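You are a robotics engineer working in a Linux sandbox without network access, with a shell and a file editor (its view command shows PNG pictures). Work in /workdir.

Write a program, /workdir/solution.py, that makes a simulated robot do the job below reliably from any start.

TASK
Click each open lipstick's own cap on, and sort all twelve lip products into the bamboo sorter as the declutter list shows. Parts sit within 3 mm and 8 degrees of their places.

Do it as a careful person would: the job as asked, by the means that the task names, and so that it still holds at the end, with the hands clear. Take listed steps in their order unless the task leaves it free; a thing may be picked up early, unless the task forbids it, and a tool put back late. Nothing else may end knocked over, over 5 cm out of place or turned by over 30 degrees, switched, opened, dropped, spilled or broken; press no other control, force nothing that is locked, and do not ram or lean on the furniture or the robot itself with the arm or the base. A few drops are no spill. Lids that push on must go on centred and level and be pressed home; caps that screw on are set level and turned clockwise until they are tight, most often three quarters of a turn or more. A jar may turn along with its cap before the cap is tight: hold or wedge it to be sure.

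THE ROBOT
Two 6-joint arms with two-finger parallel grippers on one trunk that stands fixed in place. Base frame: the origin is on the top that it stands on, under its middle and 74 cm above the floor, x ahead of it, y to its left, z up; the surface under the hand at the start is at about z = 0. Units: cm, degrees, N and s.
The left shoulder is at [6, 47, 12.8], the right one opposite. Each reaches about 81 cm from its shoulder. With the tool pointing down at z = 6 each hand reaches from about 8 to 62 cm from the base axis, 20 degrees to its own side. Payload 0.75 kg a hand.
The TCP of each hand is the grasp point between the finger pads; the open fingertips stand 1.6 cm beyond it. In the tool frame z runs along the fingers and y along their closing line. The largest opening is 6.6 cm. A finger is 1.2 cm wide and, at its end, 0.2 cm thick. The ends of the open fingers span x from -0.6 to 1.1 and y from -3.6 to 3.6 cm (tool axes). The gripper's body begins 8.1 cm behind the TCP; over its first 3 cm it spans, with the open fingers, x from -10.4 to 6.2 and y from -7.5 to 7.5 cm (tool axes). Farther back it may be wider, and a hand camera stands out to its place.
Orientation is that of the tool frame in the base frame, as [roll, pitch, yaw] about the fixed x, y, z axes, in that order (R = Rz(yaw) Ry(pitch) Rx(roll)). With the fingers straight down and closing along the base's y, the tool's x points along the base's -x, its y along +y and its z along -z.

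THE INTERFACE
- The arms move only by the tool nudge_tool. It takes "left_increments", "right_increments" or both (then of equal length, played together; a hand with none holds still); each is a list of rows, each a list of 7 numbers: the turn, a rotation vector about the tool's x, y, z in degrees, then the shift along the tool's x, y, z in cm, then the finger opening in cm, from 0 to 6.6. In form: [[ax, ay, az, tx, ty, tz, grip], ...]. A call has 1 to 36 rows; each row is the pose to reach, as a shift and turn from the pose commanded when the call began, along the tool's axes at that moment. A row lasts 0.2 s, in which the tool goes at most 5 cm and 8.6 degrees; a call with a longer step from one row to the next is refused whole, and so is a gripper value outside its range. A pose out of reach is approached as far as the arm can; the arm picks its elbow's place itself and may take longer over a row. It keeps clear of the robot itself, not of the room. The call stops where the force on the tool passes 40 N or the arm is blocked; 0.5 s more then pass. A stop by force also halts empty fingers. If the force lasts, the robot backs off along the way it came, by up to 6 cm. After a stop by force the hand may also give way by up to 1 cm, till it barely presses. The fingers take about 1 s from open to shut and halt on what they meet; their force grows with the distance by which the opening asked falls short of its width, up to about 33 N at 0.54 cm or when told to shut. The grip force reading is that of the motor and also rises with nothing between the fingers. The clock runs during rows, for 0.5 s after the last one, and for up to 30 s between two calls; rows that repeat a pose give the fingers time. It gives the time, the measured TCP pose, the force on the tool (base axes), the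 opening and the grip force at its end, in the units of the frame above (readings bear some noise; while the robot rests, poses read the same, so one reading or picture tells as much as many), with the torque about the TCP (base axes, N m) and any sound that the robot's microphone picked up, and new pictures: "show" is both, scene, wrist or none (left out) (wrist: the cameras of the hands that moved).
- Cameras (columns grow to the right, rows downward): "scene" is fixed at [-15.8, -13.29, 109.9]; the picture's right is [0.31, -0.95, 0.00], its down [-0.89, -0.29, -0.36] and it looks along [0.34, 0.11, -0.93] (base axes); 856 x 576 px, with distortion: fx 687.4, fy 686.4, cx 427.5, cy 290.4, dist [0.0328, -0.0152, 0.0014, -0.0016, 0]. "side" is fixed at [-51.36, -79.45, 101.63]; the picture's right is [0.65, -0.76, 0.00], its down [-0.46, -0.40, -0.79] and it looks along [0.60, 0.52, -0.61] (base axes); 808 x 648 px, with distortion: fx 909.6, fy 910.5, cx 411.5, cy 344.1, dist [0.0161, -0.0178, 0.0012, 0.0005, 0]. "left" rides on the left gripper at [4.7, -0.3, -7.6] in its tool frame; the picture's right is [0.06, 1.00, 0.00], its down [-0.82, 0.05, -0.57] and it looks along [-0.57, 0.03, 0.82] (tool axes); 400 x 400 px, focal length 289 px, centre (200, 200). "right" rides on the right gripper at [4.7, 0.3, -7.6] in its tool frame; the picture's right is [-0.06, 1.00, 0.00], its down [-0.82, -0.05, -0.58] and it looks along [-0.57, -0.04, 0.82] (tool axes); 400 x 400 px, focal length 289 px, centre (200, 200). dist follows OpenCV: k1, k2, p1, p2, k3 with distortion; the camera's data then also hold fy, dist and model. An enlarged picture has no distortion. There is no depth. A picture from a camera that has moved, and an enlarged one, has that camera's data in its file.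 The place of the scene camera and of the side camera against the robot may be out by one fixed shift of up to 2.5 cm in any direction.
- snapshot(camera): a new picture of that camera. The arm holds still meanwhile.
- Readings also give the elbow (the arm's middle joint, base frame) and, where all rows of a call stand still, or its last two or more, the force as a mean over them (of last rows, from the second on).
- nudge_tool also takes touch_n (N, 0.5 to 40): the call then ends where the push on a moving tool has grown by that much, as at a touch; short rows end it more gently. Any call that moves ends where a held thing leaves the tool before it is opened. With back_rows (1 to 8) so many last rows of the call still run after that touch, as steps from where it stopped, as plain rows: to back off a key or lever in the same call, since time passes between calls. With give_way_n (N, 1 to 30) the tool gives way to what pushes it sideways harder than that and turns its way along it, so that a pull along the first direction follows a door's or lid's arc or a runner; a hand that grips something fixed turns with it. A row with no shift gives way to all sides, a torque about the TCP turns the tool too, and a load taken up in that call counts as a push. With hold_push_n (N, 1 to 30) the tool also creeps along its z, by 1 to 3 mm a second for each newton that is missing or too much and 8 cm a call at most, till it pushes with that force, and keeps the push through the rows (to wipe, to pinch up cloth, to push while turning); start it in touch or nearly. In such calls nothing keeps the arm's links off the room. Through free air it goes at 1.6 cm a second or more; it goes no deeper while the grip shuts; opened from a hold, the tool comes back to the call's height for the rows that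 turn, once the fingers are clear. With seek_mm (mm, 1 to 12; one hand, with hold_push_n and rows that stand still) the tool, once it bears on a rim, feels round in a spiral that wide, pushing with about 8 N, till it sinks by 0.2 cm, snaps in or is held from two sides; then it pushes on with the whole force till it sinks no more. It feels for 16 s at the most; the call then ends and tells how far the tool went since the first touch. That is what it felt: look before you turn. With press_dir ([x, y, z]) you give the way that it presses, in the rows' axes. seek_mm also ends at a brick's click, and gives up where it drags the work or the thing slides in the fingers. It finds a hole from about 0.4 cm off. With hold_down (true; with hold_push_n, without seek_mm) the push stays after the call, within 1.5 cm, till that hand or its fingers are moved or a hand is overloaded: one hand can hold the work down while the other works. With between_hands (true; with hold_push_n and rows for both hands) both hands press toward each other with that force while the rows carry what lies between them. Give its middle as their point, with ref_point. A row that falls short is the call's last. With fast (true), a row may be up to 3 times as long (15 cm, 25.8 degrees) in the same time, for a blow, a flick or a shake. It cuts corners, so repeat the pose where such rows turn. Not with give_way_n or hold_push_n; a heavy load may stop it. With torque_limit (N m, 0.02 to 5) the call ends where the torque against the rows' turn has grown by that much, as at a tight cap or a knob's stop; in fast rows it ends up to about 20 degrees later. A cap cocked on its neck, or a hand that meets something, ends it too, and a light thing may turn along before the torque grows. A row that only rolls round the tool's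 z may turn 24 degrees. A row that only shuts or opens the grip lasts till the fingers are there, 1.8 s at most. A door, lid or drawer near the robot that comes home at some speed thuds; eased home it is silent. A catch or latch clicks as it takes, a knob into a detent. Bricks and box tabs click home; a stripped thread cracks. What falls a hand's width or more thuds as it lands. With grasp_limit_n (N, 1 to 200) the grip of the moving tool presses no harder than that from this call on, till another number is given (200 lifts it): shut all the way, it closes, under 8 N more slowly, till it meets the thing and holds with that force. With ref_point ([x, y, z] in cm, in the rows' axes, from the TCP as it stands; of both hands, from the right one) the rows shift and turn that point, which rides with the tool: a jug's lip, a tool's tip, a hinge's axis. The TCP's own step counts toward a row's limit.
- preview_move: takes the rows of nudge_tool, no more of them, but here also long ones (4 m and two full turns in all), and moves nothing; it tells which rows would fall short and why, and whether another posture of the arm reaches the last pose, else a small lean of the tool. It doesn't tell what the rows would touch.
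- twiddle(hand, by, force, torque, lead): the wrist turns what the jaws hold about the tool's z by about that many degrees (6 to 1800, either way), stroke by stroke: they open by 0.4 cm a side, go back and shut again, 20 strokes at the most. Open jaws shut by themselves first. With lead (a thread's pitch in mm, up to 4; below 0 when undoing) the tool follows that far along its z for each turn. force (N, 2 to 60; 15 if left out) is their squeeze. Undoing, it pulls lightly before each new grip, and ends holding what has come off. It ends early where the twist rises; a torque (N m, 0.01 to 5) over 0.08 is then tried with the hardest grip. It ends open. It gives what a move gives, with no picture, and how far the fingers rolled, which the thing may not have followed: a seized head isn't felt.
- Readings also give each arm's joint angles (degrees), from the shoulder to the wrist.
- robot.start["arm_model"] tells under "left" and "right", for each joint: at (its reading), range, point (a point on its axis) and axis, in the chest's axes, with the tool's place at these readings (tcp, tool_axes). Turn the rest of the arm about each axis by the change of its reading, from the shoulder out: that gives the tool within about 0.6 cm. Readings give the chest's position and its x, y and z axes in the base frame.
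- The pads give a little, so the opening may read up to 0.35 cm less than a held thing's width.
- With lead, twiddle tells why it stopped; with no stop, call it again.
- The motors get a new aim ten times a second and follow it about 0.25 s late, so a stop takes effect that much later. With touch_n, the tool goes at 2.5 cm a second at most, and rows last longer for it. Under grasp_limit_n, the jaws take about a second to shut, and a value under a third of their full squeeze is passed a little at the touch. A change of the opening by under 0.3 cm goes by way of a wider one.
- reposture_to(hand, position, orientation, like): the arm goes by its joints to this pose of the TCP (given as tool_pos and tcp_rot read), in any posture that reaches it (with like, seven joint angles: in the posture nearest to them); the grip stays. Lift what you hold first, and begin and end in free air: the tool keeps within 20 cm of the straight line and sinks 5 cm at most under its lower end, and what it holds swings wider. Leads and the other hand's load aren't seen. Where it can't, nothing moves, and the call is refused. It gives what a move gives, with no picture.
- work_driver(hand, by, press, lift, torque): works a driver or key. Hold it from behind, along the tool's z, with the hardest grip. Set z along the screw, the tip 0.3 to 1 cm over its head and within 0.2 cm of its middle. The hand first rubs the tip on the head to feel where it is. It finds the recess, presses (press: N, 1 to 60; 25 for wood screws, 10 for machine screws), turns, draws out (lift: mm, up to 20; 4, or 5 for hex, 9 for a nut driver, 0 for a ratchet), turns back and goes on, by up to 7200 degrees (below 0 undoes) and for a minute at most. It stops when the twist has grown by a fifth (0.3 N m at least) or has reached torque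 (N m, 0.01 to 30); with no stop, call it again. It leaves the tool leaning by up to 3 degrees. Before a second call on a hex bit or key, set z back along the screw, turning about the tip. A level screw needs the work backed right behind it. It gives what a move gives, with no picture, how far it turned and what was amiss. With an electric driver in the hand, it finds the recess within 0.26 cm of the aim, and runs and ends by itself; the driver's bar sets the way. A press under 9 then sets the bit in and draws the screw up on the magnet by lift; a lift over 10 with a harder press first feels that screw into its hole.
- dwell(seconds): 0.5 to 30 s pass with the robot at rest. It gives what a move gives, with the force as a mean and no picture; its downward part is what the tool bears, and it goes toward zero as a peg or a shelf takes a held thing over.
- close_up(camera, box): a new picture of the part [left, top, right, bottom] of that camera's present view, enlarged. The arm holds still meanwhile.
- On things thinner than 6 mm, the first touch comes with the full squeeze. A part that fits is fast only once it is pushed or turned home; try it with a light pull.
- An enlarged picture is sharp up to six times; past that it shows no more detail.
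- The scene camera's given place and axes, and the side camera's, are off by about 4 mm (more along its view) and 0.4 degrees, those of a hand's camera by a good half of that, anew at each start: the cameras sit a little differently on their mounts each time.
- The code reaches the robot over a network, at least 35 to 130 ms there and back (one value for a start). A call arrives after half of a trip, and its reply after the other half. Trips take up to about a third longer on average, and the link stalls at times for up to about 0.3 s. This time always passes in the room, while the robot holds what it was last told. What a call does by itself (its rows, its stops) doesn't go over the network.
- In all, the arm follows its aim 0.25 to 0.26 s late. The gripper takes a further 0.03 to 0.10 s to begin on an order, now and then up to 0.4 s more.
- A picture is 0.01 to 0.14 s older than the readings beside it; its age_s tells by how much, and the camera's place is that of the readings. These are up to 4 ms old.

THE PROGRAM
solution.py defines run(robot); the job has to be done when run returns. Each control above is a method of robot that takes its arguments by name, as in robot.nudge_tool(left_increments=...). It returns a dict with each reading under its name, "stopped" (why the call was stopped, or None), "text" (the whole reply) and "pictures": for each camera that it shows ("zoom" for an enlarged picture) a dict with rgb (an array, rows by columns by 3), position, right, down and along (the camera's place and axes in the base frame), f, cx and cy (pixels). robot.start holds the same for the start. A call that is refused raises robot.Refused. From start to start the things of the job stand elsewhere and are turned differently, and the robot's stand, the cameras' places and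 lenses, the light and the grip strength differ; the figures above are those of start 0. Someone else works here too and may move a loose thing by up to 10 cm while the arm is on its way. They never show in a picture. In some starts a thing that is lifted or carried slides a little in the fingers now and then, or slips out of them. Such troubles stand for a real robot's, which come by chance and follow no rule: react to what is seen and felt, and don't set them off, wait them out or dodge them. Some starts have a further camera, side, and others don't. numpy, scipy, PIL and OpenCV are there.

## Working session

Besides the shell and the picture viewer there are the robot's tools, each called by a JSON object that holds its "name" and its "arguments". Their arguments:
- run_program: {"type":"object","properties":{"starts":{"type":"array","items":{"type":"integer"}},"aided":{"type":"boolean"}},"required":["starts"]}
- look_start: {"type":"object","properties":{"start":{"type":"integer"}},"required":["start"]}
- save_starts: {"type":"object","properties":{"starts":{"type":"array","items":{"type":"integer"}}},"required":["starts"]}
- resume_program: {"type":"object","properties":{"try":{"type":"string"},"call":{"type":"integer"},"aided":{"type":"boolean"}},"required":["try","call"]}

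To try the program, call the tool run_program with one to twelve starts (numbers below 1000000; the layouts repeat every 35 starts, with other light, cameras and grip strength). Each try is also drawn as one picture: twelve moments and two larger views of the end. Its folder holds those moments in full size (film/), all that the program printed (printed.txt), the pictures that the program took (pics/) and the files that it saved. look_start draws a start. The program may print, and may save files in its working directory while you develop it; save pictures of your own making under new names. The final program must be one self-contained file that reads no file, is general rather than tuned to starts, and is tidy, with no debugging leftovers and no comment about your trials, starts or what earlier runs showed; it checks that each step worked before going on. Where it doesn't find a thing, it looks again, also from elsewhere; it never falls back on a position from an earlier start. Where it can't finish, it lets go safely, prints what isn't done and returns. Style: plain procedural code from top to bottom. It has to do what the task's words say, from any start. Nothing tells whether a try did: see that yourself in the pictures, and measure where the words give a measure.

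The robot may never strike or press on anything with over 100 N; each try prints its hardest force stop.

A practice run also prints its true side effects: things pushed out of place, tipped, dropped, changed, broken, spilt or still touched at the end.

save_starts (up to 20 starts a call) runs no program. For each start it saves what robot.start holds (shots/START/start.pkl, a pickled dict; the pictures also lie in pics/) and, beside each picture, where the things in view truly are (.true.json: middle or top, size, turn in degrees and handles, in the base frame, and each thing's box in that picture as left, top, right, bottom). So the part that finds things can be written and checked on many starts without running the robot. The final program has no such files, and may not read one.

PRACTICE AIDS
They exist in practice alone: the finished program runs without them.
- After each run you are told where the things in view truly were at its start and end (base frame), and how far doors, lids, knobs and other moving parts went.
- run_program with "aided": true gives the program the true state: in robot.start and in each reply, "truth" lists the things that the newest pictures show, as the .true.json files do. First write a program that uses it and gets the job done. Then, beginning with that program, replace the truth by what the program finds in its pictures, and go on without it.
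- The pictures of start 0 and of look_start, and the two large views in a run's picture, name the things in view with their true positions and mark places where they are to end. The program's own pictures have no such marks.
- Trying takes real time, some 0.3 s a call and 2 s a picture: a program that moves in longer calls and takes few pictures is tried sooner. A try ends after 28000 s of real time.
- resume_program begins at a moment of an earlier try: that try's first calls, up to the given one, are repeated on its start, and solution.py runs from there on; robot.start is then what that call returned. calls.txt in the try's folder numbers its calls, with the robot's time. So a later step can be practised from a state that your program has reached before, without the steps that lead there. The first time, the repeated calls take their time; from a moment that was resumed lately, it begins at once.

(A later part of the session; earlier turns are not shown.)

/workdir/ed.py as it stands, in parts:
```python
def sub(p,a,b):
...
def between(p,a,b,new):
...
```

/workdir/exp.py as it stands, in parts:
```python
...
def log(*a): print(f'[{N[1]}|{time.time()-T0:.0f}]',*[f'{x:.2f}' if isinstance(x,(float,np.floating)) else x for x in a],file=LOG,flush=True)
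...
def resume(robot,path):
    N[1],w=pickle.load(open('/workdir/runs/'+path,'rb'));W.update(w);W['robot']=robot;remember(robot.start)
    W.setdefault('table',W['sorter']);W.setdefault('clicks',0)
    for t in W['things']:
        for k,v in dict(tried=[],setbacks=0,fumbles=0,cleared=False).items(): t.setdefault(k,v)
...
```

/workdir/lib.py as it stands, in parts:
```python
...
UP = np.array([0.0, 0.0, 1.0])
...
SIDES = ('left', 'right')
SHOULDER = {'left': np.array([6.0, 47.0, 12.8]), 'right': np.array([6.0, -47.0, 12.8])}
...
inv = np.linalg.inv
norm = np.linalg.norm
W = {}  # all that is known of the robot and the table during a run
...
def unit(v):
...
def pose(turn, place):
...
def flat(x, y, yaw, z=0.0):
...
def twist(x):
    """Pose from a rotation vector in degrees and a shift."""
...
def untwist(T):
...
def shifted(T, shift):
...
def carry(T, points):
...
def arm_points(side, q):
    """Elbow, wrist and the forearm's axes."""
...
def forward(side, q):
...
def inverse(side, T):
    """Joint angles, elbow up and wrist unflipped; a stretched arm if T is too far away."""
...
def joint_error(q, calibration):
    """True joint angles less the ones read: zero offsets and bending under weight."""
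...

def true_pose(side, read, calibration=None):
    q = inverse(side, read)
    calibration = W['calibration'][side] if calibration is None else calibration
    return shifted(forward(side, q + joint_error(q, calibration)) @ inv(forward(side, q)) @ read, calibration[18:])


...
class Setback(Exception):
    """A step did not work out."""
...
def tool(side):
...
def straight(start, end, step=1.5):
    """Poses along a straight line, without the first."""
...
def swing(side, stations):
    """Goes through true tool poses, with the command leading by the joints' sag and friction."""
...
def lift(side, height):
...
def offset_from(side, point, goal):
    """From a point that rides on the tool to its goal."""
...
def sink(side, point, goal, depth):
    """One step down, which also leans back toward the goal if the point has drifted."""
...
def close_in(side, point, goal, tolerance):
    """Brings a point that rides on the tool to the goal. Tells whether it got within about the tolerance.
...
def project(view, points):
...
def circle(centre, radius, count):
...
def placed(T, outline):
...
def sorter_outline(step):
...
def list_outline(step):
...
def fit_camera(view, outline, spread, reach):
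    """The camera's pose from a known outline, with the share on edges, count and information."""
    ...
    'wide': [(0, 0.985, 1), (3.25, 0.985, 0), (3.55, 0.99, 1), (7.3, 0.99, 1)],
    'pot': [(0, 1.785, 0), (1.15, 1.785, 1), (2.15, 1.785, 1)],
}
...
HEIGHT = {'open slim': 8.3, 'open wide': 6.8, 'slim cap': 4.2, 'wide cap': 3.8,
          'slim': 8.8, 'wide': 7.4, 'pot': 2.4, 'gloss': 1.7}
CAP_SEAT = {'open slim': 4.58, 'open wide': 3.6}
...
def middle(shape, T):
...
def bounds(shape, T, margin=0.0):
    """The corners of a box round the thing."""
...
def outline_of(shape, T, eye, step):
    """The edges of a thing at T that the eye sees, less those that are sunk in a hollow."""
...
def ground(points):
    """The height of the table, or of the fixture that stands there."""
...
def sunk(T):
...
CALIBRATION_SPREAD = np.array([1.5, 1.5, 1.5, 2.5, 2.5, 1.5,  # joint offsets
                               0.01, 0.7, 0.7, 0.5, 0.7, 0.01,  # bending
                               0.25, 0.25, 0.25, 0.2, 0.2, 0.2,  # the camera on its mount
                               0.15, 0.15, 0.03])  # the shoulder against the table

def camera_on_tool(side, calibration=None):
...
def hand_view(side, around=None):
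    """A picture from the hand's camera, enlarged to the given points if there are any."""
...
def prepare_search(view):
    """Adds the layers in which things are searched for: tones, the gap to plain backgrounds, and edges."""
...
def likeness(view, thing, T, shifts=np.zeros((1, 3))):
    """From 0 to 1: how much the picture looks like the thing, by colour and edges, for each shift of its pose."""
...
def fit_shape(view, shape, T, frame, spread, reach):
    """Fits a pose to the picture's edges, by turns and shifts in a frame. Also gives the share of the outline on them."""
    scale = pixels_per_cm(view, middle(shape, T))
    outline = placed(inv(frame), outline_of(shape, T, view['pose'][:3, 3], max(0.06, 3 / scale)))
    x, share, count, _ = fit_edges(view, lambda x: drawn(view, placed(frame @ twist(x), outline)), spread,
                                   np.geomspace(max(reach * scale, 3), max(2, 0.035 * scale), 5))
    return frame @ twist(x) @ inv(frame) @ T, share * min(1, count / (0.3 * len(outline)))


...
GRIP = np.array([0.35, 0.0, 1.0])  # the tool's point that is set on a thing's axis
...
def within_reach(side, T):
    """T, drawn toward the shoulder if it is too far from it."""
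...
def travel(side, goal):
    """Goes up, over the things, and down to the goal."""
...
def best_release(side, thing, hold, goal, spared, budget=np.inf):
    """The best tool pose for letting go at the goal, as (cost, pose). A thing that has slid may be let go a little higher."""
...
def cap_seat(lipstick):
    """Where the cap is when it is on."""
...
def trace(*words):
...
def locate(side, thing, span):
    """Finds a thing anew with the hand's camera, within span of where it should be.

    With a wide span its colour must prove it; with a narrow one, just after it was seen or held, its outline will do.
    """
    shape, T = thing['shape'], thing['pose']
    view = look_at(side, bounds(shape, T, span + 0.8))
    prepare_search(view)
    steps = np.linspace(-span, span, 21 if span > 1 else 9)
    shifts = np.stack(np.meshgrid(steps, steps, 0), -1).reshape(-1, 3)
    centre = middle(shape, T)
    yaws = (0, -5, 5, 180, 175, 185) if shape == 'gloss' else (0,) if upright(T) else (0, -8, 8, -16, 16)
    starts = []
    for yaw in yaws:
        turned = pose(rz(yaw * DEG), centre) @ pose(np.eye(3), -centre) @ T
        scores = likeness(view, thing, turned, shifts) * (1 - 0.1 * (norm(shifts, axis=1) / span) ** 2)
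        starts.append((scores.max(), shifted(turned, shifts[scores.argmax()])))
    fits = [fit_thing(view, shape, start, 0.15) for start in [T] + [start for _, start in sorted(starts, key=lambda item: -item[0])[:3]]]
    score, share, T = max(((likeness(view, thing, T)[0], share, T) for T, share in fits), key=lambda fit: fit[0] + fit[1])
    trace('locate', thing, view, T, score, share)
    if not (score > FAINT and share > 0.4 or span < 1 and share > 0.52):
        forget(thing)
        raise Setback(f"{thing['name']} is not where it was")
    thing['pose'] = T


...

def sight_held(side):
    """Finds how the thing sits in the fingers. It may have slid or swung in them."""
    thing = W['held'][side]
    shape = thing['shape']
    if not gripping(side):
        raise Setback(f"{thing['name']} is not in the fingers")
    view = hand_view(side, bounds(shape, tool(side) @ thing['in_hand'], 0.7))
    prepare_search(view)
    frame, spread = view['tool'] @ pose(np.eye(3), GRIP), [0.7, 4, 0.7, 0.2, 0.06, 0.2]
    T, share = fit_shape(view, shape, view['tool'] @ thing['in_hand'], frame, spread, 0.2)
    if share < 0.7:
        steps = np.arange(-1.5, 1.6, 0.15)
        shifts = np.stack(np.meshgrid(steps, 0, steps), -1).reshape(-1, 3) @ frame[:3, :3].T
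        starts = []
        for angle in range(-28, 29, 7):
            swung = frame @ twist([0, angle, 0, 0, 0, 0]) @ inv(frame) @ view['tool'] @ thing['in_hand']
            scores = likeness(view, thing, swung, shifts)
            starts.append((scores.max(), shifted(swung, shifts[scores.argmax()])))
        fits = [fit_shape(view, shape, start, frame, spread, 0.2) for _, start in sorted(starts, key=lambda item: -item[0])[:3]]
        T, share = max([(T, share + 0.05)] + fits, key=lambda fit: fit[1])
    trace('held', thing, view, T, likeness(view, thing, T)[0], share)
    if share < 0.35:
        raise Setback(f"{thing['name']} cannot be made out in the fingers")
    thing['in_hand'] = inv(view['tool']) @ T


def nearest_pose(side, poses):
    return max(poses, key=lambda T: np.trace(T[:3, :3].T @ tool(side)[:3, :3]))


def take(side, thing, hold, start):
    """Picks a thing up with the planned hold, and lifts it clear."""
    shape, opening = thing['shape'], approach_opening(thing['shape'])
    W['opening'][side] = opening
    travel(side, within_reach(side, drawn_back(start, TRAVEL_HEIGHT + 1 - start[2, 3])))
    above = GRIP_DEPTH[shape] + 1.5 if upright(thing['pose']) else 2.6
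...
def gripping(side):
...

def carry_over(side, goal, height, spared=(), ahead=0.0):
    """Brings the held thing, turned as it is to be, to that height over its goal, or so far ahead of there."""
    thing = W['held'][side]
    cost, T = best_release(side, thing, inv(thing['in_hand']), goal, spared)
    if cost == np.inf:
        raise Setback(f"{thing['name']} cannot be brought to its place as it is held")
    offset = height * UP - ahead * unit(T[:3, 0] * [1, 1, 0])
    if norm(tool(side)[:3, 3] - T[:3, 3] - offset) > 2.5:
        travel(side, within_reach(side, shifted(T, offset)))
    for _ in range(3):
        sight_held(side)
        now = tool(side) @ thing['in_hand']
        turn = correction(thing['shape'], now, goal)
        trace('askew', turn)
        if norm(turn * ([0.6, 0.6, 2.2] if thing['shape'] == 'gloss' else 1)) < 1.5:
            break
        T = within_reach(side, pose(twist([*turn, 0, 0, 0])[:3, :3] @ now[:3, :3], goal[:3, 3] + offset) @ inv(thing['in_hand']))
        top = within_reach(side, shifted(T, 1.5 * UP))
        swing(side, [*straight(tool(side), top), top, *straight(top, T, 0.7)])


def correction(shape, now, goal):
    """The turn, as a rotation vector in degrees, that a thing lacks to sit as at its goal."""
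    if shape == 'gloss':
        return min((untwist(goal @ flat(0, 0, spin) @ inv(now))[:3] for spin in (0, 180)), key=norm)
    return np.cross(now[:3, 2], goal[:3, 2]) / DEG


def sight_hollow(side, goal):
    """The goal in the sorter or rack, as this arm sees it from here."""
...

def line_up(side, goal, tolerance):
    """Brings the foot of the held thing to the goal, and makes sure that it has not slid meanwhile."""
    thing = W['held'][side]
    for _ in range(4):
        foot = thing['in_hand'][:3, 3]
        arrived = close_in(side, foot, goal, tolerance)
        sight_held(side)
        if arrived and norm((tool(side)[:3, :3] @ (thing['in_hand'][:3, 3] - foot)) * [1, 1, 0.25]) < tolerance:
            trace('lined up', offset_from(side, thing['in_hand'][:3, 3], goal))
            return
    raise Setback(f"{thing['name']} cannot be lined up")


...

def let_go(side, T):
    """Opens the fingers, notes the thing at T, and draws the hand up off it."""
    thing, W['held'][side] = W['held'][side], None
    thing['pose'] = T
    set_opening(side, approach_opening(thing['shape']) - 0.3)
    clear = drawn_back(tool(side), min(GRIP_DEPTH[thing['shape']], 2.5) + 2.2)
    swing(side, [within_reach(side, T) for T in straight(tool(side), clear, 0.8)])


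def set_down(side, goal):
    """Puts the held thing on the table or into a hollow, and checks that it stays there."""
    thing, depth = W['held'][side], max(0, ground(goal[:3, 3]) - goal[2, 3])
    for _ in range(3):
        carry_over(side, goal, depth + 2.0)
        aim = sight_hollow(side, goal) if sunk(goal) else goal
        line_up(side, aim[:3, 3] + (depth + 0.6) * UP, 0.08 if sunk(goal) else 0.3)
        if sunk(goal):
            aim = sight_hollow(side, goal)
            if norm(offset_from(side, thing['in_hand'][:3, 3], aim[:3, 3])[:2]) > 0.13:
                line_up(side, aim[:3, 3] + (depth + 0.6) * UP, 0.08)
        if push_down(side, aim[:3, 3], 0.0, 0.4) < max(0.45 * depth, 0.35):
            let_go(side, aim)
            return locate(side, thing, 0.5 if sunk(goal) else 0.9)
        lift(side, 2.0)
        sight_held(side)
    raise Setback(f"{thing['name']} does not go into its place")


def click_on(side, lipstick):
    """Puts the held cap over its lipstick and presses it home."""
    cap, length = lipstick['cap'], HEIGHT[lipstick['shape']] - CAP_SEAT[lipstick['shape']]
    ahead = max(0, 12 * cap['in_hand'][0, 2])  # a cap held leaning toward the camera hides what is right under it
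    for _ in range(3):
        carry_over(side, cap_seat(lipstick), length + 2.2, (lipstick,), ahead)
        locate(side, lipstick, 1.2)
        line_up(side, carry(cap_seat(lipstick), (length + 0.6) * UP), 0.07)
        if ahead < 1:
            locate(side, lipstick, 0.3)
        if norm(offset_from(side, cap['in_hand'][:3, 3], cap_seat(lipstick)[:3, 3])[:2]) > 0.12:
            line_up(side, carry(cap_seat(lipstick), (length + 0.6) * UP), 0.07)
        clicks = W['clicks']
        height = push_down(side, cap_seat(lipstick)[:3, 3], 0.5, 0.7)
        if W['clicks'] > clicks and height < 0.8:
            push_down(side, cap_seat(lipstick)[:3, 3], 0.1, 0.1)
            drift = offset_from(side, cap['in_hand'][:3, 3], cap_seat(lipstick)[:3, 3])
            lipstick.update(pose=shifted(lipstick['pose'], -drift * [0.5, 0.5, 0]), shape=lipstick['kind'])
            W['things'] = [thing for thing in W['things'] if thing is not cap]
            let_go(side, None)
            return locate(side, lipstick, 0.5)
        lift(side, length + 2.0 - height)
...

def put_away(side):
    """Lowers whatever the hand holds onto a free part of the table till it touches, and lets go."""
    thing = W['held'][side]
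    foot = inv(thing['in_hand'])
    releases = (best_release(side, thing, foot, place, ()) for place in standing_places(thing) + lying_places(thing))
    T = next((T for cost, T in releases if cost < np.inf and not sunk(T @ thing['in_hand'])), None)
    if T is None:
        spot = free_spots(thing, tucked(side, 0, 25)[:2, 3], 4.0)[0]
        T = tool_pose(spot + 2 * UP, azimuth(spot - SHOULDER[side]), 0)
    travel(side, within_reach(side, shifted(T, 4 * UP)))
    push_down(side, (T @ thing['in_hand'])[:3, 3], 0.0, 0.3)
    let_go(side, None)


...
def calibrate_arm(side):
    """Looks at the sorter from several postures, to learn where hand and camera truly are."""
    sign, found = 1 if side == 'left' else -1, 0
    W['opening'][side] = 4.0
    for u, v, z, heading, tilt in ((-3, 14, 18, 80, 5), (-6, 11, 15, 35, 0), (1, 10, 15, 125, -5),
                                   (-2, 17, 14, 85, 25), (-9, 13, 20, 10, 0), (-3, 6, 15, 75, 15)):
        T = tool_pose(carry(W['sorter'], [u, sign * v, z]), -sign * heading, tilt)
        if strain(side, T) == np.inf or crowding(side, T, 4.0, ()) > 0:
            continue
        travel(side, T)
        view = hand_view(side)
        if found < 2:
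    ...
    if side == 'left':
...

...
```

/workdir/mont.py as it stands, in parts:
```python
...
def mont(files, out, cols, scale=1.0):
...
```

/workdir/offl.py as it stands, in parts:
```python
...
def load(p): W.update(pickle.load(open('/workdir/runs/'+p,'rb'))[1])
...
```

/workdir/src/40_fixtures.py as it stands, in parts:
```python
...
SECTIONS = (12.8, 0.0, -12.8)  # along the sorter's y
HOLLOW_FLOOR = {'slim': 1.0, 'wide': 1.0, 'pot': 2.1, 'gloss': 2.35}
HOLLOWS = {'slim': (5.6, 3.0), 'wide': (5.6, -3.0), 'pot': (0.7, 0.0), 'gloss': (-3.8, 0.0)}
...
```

```bash
cd /workdir && export OMP_NUM_THREADS=1 OPENBLAS_NUM_THREADS=1; cat > t_cal.py <<'EOF'
import sys;sys.path.insert(0,'/workdir')
from lib import *
import lib,pickle,glob,re
np.set_printoptions(linewidth=220,suppress=True,precision=2)
W.update(pickle.load(open('runs/026_start0/s278.pkl','rb'))[1])
TR={('slim cap',0):(31.2,41.8),('slim cap',2):(41.6,9.5),('open slim',0):(35.6,28.4),('open slim',2):(30.4,33),('open wide',1):(13.7,2.3)}
TRN={329:(47.5,-47.5),331:(47.5,-47.5),490:(36.7,-41.9),513:(18.4,-27.7),515:(18.4,-27.7),280:(43.3,-34.8),282:(43.3,-34.8),307:(16.5,-18.1),542:(17.7,10.8),569:(13.7,2.3)}
BIAS={'pot':.2,'open slim':.25,'open wide':.2,'slim':-.1,'wide':-.15,'gloss':0,'slim cap':0,'wide cap':0}
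pts={s:[] for s in SIDES};extra={s:[] for s in SIDES}
for f in sorted(glob.glob('runs/02[46]_*/d/0*.pkl')):
    v=pickle.load(open(f,'rb'));v['log']=np.log(v['rgb'].astype(np.float32)+6);n=int(f[-7:-4]);s=v['camera']
    if 'T' not in v:
        cam,share,cnt,I=fit_camera(v,placed(W['sorter'],sorter_outline(.3)),[1,1,1,.5,.5,.5],8)
        if share>.6 and cnt>100: extra[s].append((v['read'],cam,np.linalg.cholesky(inv(inv(I)+np.diag([0.15, 0.15, 0.1, 0.04, 0.04, 0.04])**2)).T))
        continue
    t=v['thing']
    if t['pose'] is None or n in(488,632,305,169,461) or ground(v['T'][:3,3])==3: continue
    sh=t['shape'];T=v['T']
    for reach in (.2,.1): T,share=fit_shape(v,sh,T,pose(np.eye(3),middle(sh,T)),[.01,.01,4 if sh=='gloss' else .01,.5,.5,.5],reach)
    xy=TRN.get(n) if '026' in f else TR.get((sh,t['section']))
    local=carry(inv(v['pose']),middle(sh,T));local*=1+BIAS[sh]/(v['pose'][2,3]-middle(sh,T)[2])
    pts[s].append((n,v['read'],local,np.r_[xy or (np.nan,np.nan),middle(sh,t['pose'])[2]]))
def tp(s,read,c):
    B=pose(np.eye(3),SHOULDER[s]*[1,1,0]);q=inverse(s,read);T=true_pose(s,read,c[:21])
    qq=q+joint_error(q,c);e,w,fo=arm_points(s,qq)
    T=shifted(T,c[23]*unit(e-SHOULDER[s])+c[24]*fo[:,0])
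    return B@twist([c[21],c[22],0,0,0,0])@inv(B)@T
for s in SIDES:
  for tilt,length,use in((.001,.001,0),(.5,.001,0),(.001,.001,1),(.5,.001,1),(.5,.2,1)):
    sp=np.r_[CALIBRATION_SPREAD,tilt,tilt,length,length]
    def pr(c): return np.nan_to_num([carry(tp(s,r,c)@camera_on_tool(s,c),l)-x for n,r,l,x in pts[s]])
    def res(c):
        o=[c/sp]+[w@untwist(inv(cam)@(np.eye(4) if r is None else tp(s,r,c))@camera_on_tool(s,c)) for r,cam,w in W['sightings'][s]+extra[s]*use]
        return np.concatenate(o+[(pr(c)/[.08,.08,.12]).ravel()*use])
    r=least_squares(res,np.r_[W['calibration'][s],0,0,0,0],loss='soft_l1',f_scale=2.5,max_nfev=10)
    print(s,tilt,length,use,len(extra[s]),f'cost {r.cost:.1f}',r.x);print('   z',pr(r.x)[:,2]);print('   x',pr(r.x)[:,0][pr(r.x)[:,0]!=0],'y',pr(r.x)[:,1][pr(r.x)[:,0]!=0])
  print([p[0] for p in pts[s]])
EOF
python3 t_cal.py
```

```text
left 0.001 0.001 0 2 cost 26.7 [-0.49  0.4  -0.13  0.9   1.2  -0.26  0.   -0.49  0.26 -0.14 -0.31 -0.   -0.04  0.18 -0.03 -0.21  0.09  0.38  0.44  0.15 -0.01 -0.    0.   -0.    0.  ]
   z [-0.17 -0.13 -0.01  0.11  0.01 -0.04 -0.    0.08  0.04  0.14  0.01 -0.08  0.03  0.2   0.2  -0.    0.02 -0.11  0.04 -0.   -0.  ]
   x [-0.03 -0.01  0.05  0.03 -0.12 -0.12 -0.02 -0.03  0.05  0.03 -0.04] y [ 0.1   0.08  0.    0.02 -0.08 -0.07 -0.04 -0.1   0.06  0.08 -0.01]
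left 0.5 0.001 0 2 cost 25.2 [-0.57  0.62 -0.29  1.09  1.22 -0.34  0.   -0.33  0.33 -0.04 -0.4  -0.   -0.    0.24 -0.02 -0.22  0.09  0.38  0.39  0.08 -0.01 -0.39  0.08 -0.    0.  ]
   z [-0.25 -0.22 -0.08  0.04 -0.06 -0.06  0.06  0.14  0.1   0.02 -0.11 -0.12 -0.01  0.2   0.2   0.09  0.1  -0.07  0.08 -0.08 -0.07]
   x [-0.06 -0.04  0.04  0.02 -0.13 -0.14 -0.06 -0.09  0.04  0.02 -0.05] y [ 0.11  0.07  0.02  0.04 -0.12 -0.1  -0.03 -0.11  0.09  0.09 -0.04]
left 0.001 0.001 1 2 cost 42.4 [-0.43  0.06 -0.07  0.81  1.26 -0.17  0.   -0.2   0.3  -0.05 -0.1  -0.   -0.07  0.26 -0.02 -0.22  0.07  0.38  0.49  0.08 -0.01 -0.   -0.   -0.    0.  ]
   z [-0.13 -0.1   0.01  0.13  0.03 -0.02 -0.03  0.05  0.02  0.06 -0.07 -0.05  0.06  0.1   0.11  0.02  0.04 -0.11  0.04  0.01  0.02]
   x [-0.05 -0.02  0.03  0.01 -0.06 -0.06 -0.02 -0.02  0.02  0.01 -0.01] y [ 0.04  0.02 -0.02  0.   -0.04 -0.02 -0.02 -0.08  0.03  0.04  0.01]
left 0.5 0.001 1 2 cost 42.1 [-0.43  0.35 -0.15  0.81  1.26 -0.17  0.   -0.23  0.31 -0.04 -0.1   0.   -0.05  0.26 -0.02 -0.22  0.07  0.38  0.5   0.07 -0.01 -0.18 -0.12 -0.    0.  ]
   z [-0.15 -0.12 -0.    0.12  0.02 -0.02 -0.04  0.04  0.01  0.06 -0.07 -0.05  0.06  0.09  0.1   0.02  0.03 -0.11  0.04  0.    0.01]
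   x [-0.05 -0.02  0.03  0.01 -0.06 -0.06 -0.02 -0.02  0.03  0.01 -0.01] y [ 0.04  0.02 -0.02  0.   -0.04 -0.02 -0.02 -0.08  0.03  0.04  0.  ]
left 0.5 0.2 1 2 cost 39.4 [-0.36 -0.12 -0.24  0.83  1.4  -0.11 -0.    0.    0.44 -0.08 -0.05  0.   -0.03  0.27 -0.02 -0.22  0.09  0.37  0.44  0.03 -0.   -0.13 -0.07 -0.13  0.09]
   z [-0.17 -0.15 -0.    0.11  0.01 -0.07 -0.04  0.04  0.    0.07 -0.07 -0.06  0.04  0.12  0.11  0.01  0.01 -0.11  0.03 -0.01  0.  ]
   x [-0.02  0.    0.02  0.   -0.05 -0.05 -0.06 -0.05  0.04  0.02 -0.  ] y [ 0.03  0.01 -0.01  0.01 -0.04 -0.03  0.04 -0.03  0.02  0.03 -0.02]
[140, 142, 150, 154, 167, 171, 181, 191, 203, 205, 207, 216, 220, 386, 388, 463, 465, 540, 542, 595, 597]
right 0.001 0.001 0 8 cost 31.1 [-1.54 -0.21 -0.24  3.11  1.89 -0.5  -0.   -0.42  0.03 -0.14  0.13 -0.   -0.12  0.1  -0.04  0.06 -0.   -0.23  0.21 -0.02 -0.01  0.    0.   -0.    0.  ]
   z [ 0.28  0.25 -0.07  0.38  0.41 -0.12  0.24 -0.14 -0.07 -0.07 -0.04]
   x [-0.23 -0.22 -0.04 -0.04 -0.04 -0.12 -0.1  -0.04  0.26] y [ 0.02 -0.08 -0.03 -0.14 -0.27 -0.14  0.03 -0.01 -0.05]
right 0.5 0.001 0 8 cost 27.5 [-1.31 -0.64 -0.34  2.67  1.89 -0.24 -0.   -0.18  0.13 -0.11 -0.17 -0.   -0.06 -0.   -0.06  0.08  0.   -0.23  0.08  0.01 -0.01  0.11  0.59 -0.    0.  ]
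   z [ 0.07  0.04  0.03  0.16  0.17  0.04  0.09 -0.1  -0.03  0.1   0.11]
   x [-0.27 -0.29 -0.12 -0.07 -0.06 -0.17 -0.08 -0.07  0.16] y [-0.03 -0.05  0.05 -0.13 -0.19 -0.13  0.03  0.05  0.02]
right 0.001 0.001 1 8 cost 140.2 [-1.18 -0.54 -0.3   3.12  1.62 -0.26  0.   -0.14  0.23 -0.42  0.35  0.    0.16  0.14 -0.04  0.06  0.02 -0.23  0.39 -0.15 -0.01  0.    0.   -0.   -0.  ]
   z [ 0.26  0.24 -0.04  0.39  0.43 -0.12  0.26 -0.13 -0.04 -0.12 -0.1 ]
   x [-0.08 -0.08 -0.04  0.09  0.12  0.05 -0.07  0.02  0.12] y [ 0.05 -0.01 -0.07  0.   -0.13 -0.07  0.03 -0.   -0.16]
right 0.5 0.001 1 8 cost 106.5 [-1.04 -0.2  -0.55  2.74  1.55 -0.07  0.    0.04  0.39 -0.42 -0.01 -0.    0.32  0.01 -0.06  0.08  0.05 -0.22  0.3  -0.08 -0.    0.68  0.25 -0.   -0.  ]
   z [-0.05 -0.06  0.06 -0.04 -0.02  0.06 -0.01 -0.07  0.02  0.03  0.04]
   x [-0.11 -0.14 -0.06  0.07  0.1   0.   -0.03  0.02  0.1 ] y [ 0.    0.02 -0.   -0.01 -0.07 -0.08  0.01  0.04 -0.11]
right 0.5 0.2 1 8 cost 105.2 [-1.05 -0.2  -0.48  2.73  1.59 -0.08  0.    0.02  0.18 -0.45  0.1  -0.    0.35 -0.01 -0.07  0.08  0.06 -0.22  0.3  -0.06 -0.    0.63  0.31 -0.05 -0.07]
   z [-0.05 -0.06  0.06 -0.01 -0.    0.07 -0.   -0.06  0.02  0.05  0.06]
   x [-0.11 -0.15 -0.05  0.06  0.08 -0.   -0.01  0.03  0.11] y [ 0.01  0.03  0.01  0.   -0.06 -0.07  0.04  0.06 -0.13]
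[280, 282, 307, 329, 331, 382, 490, 513, 515, 567, 569]
```

```bash
cd /workdir && export OMP_NUM_THREADS=1 OPENBLAS_NUM_THREADS=1; python3 - <<'EOF'
import sys;sys.path.insert(0,'/workdir')
from lib import *
import pickle
from mont import mont
W.update(pickle.load(open('runs/026_start0/s278.pkl','rb'))[1])
ims=[]
for n in (450,646):
    v=pickle.load(open(f'runs/026_start0/d/survey{n:04d}.pkl','rb'));im=v['rgb'].copy()
    for u in project(v,placed(W['list'],list_outline(.7))[:,:3]): cv2.circle(im,tuple(int(x) for x in u),2,(0,255,255),-1)
    ims.append(im[:,:,::-1])
mont(ims,'v/a.png',2,.42)
EOF
```

```text
(no output)
```

View /workdir/v/a.png

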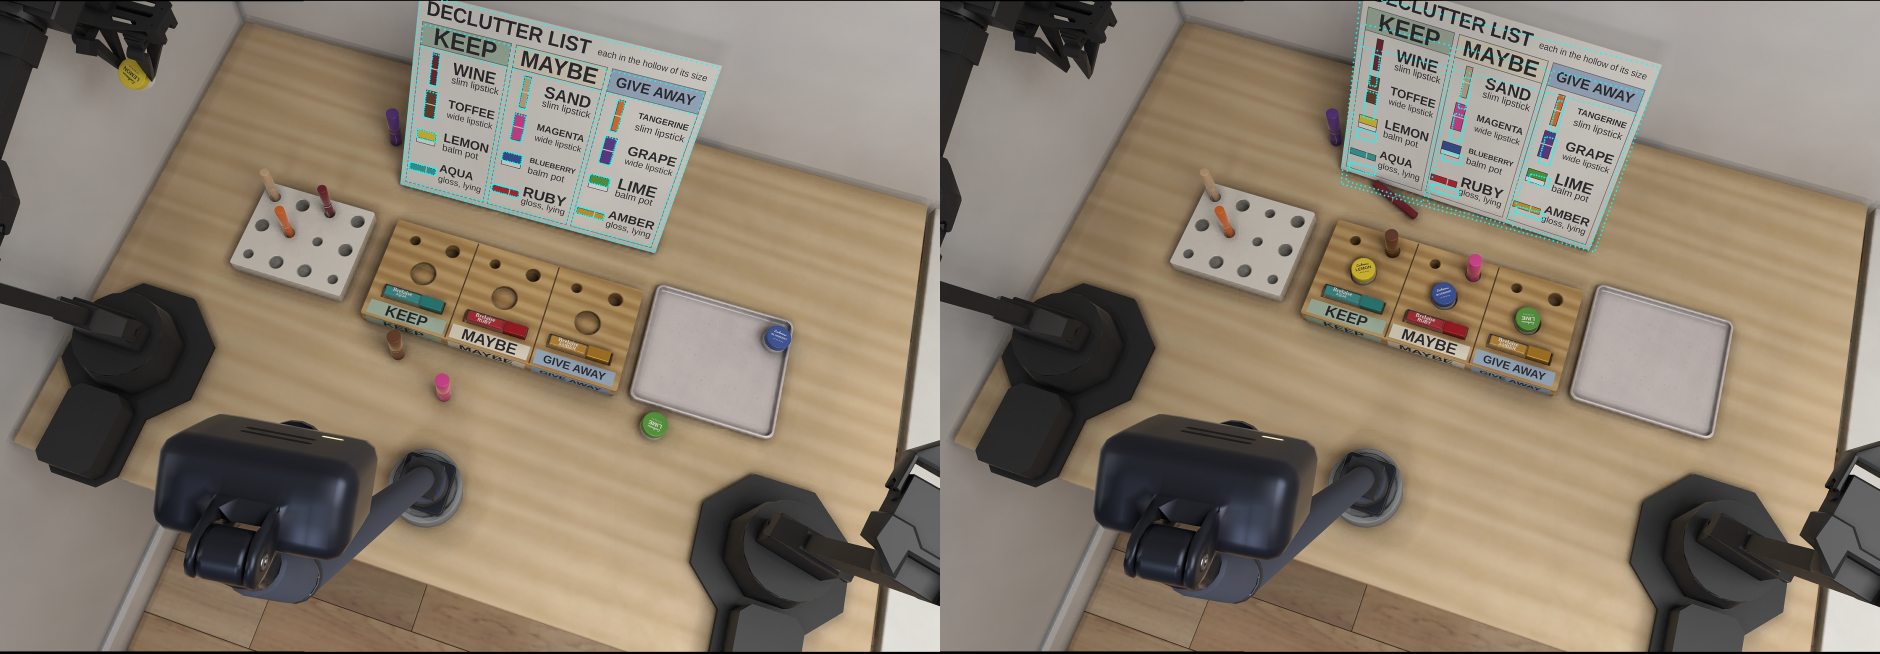

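```bash
cd /workdir && cat > /tmp/e.py <<'EOF'
from ed import *
sub('src/40_fixtures.py',"{'slim': 1.0, 'wide': 1.0,","{'slim': 0.8, 'wide': 0.8,")
sub('src/45_shapes.py',"'pot': [(0, 1.785, 0), (1.15, 1.785, 1), (2.15, 1.785, 1)]","'pot': [(0, 1.815, 0), (1.15, 1.815, 1), (2.22, 1.81, 1)]")
between('src/10_geometry.py',"def true_pose(",None,'''def foot_error(side, calibration):
    """How the arm's foot is tilted and shifted against the table."""
    foot = flat(*SHOULDER[side][:2], 0)
    return foot @ twist([*calibration[21:], 0, *calibration[18:21]]) @ inv(foot)


def true_pose(side, read, calibration=None):
    q = inverse(side, read)
    calibration = W['calibration'][side] if calibration is None else calibration
    return foot_error(side, calibration) @ forward(side, q + joint_error(q, calibration)) @ inv(forward(side, q)) @ read


def joints_for(side, T):
    """The joint readings at which the tool truly is at T."""
    q = inverse(side, inv(foot_error(side, W['calibration'][side])) @ T)
    return q - joint_error(q, W['calibration'][side])
''')
sub('src/50_calibration.py',"0.15, 0.15, 0.03])  # the shoulder against the table","0.2, 0.2, 0.03, 0.5, 0.5])  # the foot's shift and tilt")
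sub('src/80_job.py',"(-9, 13, 20, 10, 0), (-3, 6, 15, 75, 15)):","(5, 24, 16, 105, 10), (-9, 13, 20, 10, 0), (-9, -2, 14, 60, 15)):")
sub('src/55_finding.py',"""Also gives the share of the outline on them.\"\"\"""","""\n\n    Also gives the share of the outline that lies on them, and the number of its points in sight.\n    \"\"\"""")
sub('src/55_finding.py',"in a frame. \n","in a frame.\n")
sub('src/55_finding.py',"share * min(1, count / (0.3 * len(outline)))\n","share * min(1, count / (0.3 * len(outline))), count\n")
sub('src/70_handling.py',"for T, share in fits), key","for T, share, _ in fits), key")
between('src/70_handling.py',"def sight_held(","def nearest_pose(",'''def sight_held(side):
    """Finds how the thing sits in the fingers. It may have slid or swung in them."""
    thing = W['held'][side]
    shape = thing['shape']
    if not gripping(side):
        raise Setback(f"{thing['name']} is not in the fingers")
    view = hand_view(side, bounds(shape, tool(side) @ thing['in_hand'], 0.7))
    prepare_search(view)
    before, frame = view['tool'] @ thing['in_hand'], view['tool'] @ pose(np.eye(3), GRIP)
    spread = [0.7, 3, 0.7, 0.2, 0.06, 0.2]
    fits = [fit_shape(view, shape, before, frame, spread, 0.2)]

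    def merit(fit):
        T, share, count = fit
        change = untwist(inv(frame) @ T @ inv(before) @ frame)
        explained = (share - 0.3) * min(1.2, count / (fits[0][2] + 1))
        return likeness(view, thing, T)[0] + 1.5 * explained - 0.005 * norm(change[:3]) - 0.1 * norm(change[3:])

    if fits[0][1] < 0.68:
        steps = np.arange(-1.5, 1.6, 0.15)
        shifts = np.stack(np.meshgrid(steps, 0, steps), -1).reshape(-1, 3) @ frame[:3, :3].T
        starts = []
        for angle in (0, -7, 7, -14, 14, -22, 22, -32, 32):
            swung = frame @ twist([0, angle, 0, 0, 0, 0]) @ inv(frame) @ before
            scores = likeness(view, thing, swung, shifts)
            starts.append((scores.max() + (angle == 0), shifted(swung, shifts[scores.argmax()])))
        fits += [fit_shape(view, shape, start, frame, spread, 0.2) for _, start in sorted(starts, key=lambda item: -item[0])[:4]]
    T, share, _ = max(fits, key=merit)
    trace('held', thing, view, T, likeness(view, thing, T)[0], share)
    if share < 0.35:
        raise Setback(f"{thing['name']} cannot be made out in the fingers")
    thing['in_hand'] = inv(view['tool']) @ T


''')
between('src/70_handling.py',"def carry_over(","def correction(",'''def carry_over(side, goal, height, spared=(), ahead=0.0):
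    """Brings the held thing, turned as it is to be, to that height over its goal, or so far ahead of there."""
    thing = W['held'][side]
    for attempt in range(5):
        turn = correction(thing['shape'], tool(side) @ thing['in_hand'], goal)
        if attempt == 0 or norm(turn) > 5:
            cost, T = best_release(side, thing, inv(thing['in_hand']), goal, spared)
            if cost == np.inf:
                raise Setback(f"{thing['name']} cannot be brought to its place as it is held")
            offset = height * UP - ahead * unit(T[:3, 0] * [1, 1, 0])
            travel(side, within_reach(side, shifted(T, offset)))
        elif norm(turn * ([0.6, 0.6, 2.2] if thing['shape'] == 'gloss' else 1)) < 1.5 or attempt > 2:
            return
        else:
            T = pose(twist([*turn, 0, 0, 0])[:3, :3] @ (tool(side) @ thing['in_hand'])[:3, :3], goal[:3, 3] + offset)
            T = within_reach(side, T @ inv(thing['in_hand']))
            top = within_reach(side, shifted(T, 1.5 * UP))
            swing(side, [*straight(tool(side), top), top, *straight(top, T, 0.7)])
        sight_held(side)
        trace('askew', correction(thing['shape'], tool(side) @ thing['in_hand'], goal))
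    raise Setback(f"{thing['name']} keeps swinging in the fingers")


''')
between('src/70_handling.py',"def line_up(","def let_go(",'''def askew(side, goal):
    """By how many degrees the held thing is turned against its goal."""
    thing = W['held'][side]
    return norm(correction(thing['shape'], tool(side) @ thing['in_hand'], goal))


def line_up(side, goal, height, tolerance):
    """Brings the foot of the held thing to that height over the goal. Tells whether it is there, and has not slid meanwhile."""
    thing, point = W['held'][side], goal[:3, 3] + height * UP
    for _ in range(4):
        foot = thing['in_hand'][:3, 3]
        arrived = close_in(side, foot, point, tolerance)
        sight_held(side)
        trace('lined up', offset_from(side, thing['in_hand'][:3, 3], point), askew(side, goal))
        if askew(side, goal) > 4.5:
            break
        if arrived and norm((tool(side)[:3, :3] @ (thing['in_hand'][:3, 3] - foot)) * [1, 1, 0.25]) < tolerance:
            return True
    return False


def foot_offset(side, goal):
    return offset_from(side, W['held'][side]['in_hand'][:3, 3], goal[:3, 3])


def push_down(side, goal, beyond, firmness):
    """Sinks the held thing to a little beyond the goal, till it clicks or strays, or till the command leads it by firmness.

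    Gives the height that is left.
    """
    lead, clicks, height = 0.0, W['clicks'], -foot_offset(side, goal)[2]
    while height + beyond > 0.07 and lead < firmness and W['clicks'] == clicks:
        depth = min(0.5, max(height + 0.03, 0.25))
        sink(side, W['held'][side]['in_hand'][:3, 3], goal[:3, 3], depth)
        before, height = height, -foot_offset(side, goal)[2]
        lead = max(0.0, lead + 0.85 * depth - (before - height))
        trace('push', foot_offset(side, goal), lead)
        if lead > 0.15 and norm(foot_offset(side, goal)[:2]) > 0.5:
            break
    return height


''')
between('src/70_handling.py',"def set_down(","def put_away(",'''def set_down(side, goal):
    """Puts the held thing on the table or into a hollow, and checks that it stays there."""
    thing, depth = W['held'][side], max(0, ground(goal[:3, 3]) - goal[2, 3])
    for _ in range(4):
        carry_over(side, goal, depth + 2.0)
        aim = sight_hollow(side, goal) if sunk(goal) else goal
        if not line_up(side, aim, depth + 0.6, 0.08 if sunk(goal) else 0.3):
            continue
        if sunk(goal):
            aim = sight_hollow(side, goal)
            if norm(foot_offset(side, aim)[:2]) > 0.13 and not line_up(side, aim, depth + 0.6, 0.08):
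                continue
        height = push_down(side, aim, -0.1, 0.45) if sunk(goal) else push_down(side, aim, 0.15, 0.3)
        sight_held(side)
        trace('down', foot_offset(side, aim), askew(side, aim))
        height = (height - foot_offset(side, aim)[2]) / 2
        if height < max(0.45 * depth, 0.35 if sunk(goal) else 0.6) and askew(side, aim) < (7 if sunk(goal) else 4):
            let_go(side, aim if sunk(goal) else shifted(aim, -foot_offset(side, aim) * [1, 1, 0]))
            return locate(side, thing, 0.5 if sunk(goal) else 0.9)
        lift(side, max(1.0, depth + 1.5 - height))
        sight_held(side)
    raise Setback(f"{thing['name']} does not go into its place")


def click_on(side, lipstick):
    """Puts the held cap over its lipstick and presses it home."""
    cap, length = lipstick['cap'], HEIGHT[lipstick['shape']] - CAP_SEAT[lipstick['shape']]
    for _ in range(4):
        ahead = max(0, 12 * cap['in_hand'][0, 2])  # a cap held leaning toward the camera hides what is right under it
        carry_over(side, cap_seat(lipstick), length + 2.2, (lipstick,), ahead)
        locate(side, lipstick, 1.2)
        if not line_up(side, cap_seat(lipstick), length + 0.6, 0.07):
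            continue
        if ahead < 1:
            locate(side, lipstick, 0.3)
        seat, clicks = cap_seat(lipstick), W['clicks']
        if norm(foot_offset(side, seat)[:2]) > 0.12 and not line_up(side, seat, length + 0.6, 0.07):
            continue
        height = push_down(side, seat, 0.5, 0.7)
        if W['clicks'] > clicks and height < 0.8:
            push_down(side, seat, 0.1, 0.1)
            lipstick.update(pose=shifted(lipstick['pose'], -foot_offset(side, seat) * [0.5, 0.5, 0]), shape=lipstick['kind'])
            W['things'] = [thing for thing in W['things'] if thing is not cap]
            let_go(side, None)
            return locate(side, lipstick, 0.5)
        lift(side, length + 2.0 - height)
        sight_held(side)
    raise Setback(f"{cap['name']} does not click on")


''')
sub('src/70_handling.py',"push_down(side, (T @ thing['in_hand'])[:3, 3], 0.0, 0.3)","push_down(side, T @ thing['in_hand'], 0.0, 0.3)")
sub('exp.py',"    W.setdefault('table'","    for s in SIDES: W['calibration'][s]=np.r_[W['calibration'][s],0,0][:23]\n    W.setdefault('table'")
EOF
python3 /tmp/e.py && ./build.sh && export OMP_NUM_THREADS=1 OPENBLAS_NUM_THREADS=1 && cat > t_held.py <<'EOF'
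import sys;sys.path.insert(0,'/workdir')
from lib import *
import lib,pickle,glob,time
np.set_printoptions(linewidth=220,suppress=True,precision=2)
run=glob.glob(f'runs/{sys.argv[1]}_*')[0]
for n in sys.argv[2:]:
    st=max((f for f in glob.glob(run+'/s*.pkl') if int(f.split('/s')[-1][:-4])<int(n)),key=lambda f:int(f.split('/s')[-1][:-4]))
    W.update(pickle.load(open(st,'rb'))[1])
    for s in SIDES: W['calibration'][s]=np.r_[W['calibration'][s],0,0][:23]
    v=pickle.load(open(f'{run}/d/{int(n):04d}.pkl','rb'));v['log']=np.log(v['rgb'].astype(np.float32)+6);s=v['camera'];t=v['thing']
    W['held'][s]=t;W['width'][s]=1.5;lib.hand_view=lambda *a:v;ih=t['in_hand'];t0=time.time()
    lib.trace=lambda w,t,view,T,sc,sh:print(n,t['shape'],f'{sc:.2f} {sh:.2f}',untwist(pose(np.eye(3),-GRIP)@inv(view['tool'])@T@inv(ih)@pose(np.eye(3),GRIP)),f'{time.time()-t0:.1f}s')
    sight_held(s)
EOF
python3 t_held.py 026 337 394 397 470 495 521 603 609 288 313
```

```text
337 pot 0.93 0.84 [ 0.12 -0.66 -0.05  0.04 -0.02 -0.53] 0.1s
394 pot 0.88 0.87 [-0.52 -0.24 -0.21  0.16  0.   -0.18] 0.1s
397 pot 0.86 0.68 [-0.17 13.55 -0.44  0.12 -0.03  0.29] 0.6s
470 pot 0.83 0.83 [ 0.3   0.38 -0.06  0.01  0.02  0.  ] 0.1s
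495 pot 0.95 0.90 [-0.16 -0.84 -0.07 -0.01 -0.02 -0.23] 0.1s
521 pot 0.93 0.86 [ 0.55  1.04  0.01 -0.11 -0.01  0.11] 0.1s
603 slim 0.74 0.69 [ 0.16  0.14 -0.01 -0.2   0.03  0.47] 0.1s
609 slim 0.73 0.66 [ 0.37 -0.33  0.15 -0.05  0.02  0.11] 0.5s
288 gloss 0.74 0.75 [ 0.93 -1.7   0.24  0.02 -0.01 -0.23] 0.7s
313 gloss 0.80 0.73 [ 0.13 -0.35  0.96 -0.1  -0.01  0.1 ] 0.1s
```

```bash
cd /workdir && export OMP_NUM_THREADS=1 OPENBLAS_NUM_THREADS=1 && cat > /tmp/a.py <<'EOF'
import sys;sys.path.insert(0,'/workdir')
from lib import *
import lib,pickle,glob,time
from mont import mont
np.set_printoptions(linewidth=220,suppress=True,precision=2)
W.update(pickle.load(open('runs/026_start0/s592.pkl','rb'))[1])
ims=[]
ih0=pickle.load(open('runs/026_start0/d/0603.pkl','rb'))['thing']['in_hand']
for n in (603,617):
    v=pickle.load(open(f'runs/026_start0/d/{n:04d}.pkl','rb'));v['log']=np.log(v['rgb'].astype(np.float32)+6)
    before=v['tool']@ih0;frame=v['tool']@pose(np.eye(3),GRIP)
    T,share,c=fit_shape(v,'slim',before,frame,[0.7, 3, 0.7, 0.2, 0.06, 0.2],.2)
    print(share,c,untwist(inv(frame)@T@inv(before)@frame))
    for X in (None,before,T):
        im=cv2.resize(v['rgb'][30:320,130:290],None,fx=2,fy=2,interpolation=cv2.INTER_CUBIC)
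        if X is not None:
          for u in (project(v,outline_of('slim',X,v['pose'][:3,3],.12)[:,:3])-[130,30]+.5)*2: cv2.circle(im,(int(u[0]),int(u[1])),1,(0,255,255),-1)
        ims.append(im[:,:,::-1])
mont(ims,'v/a.png',6,1)
EOF
python3 /tmp/a.py
```

```text
0.6878453038674033 362 [ 0.16  0.14 -0.01 -0.2   0.03  0.47]
0.7965616045845272 349 [-0.01 -2.09 -0.04 -0.05  0.02  0.19]
```

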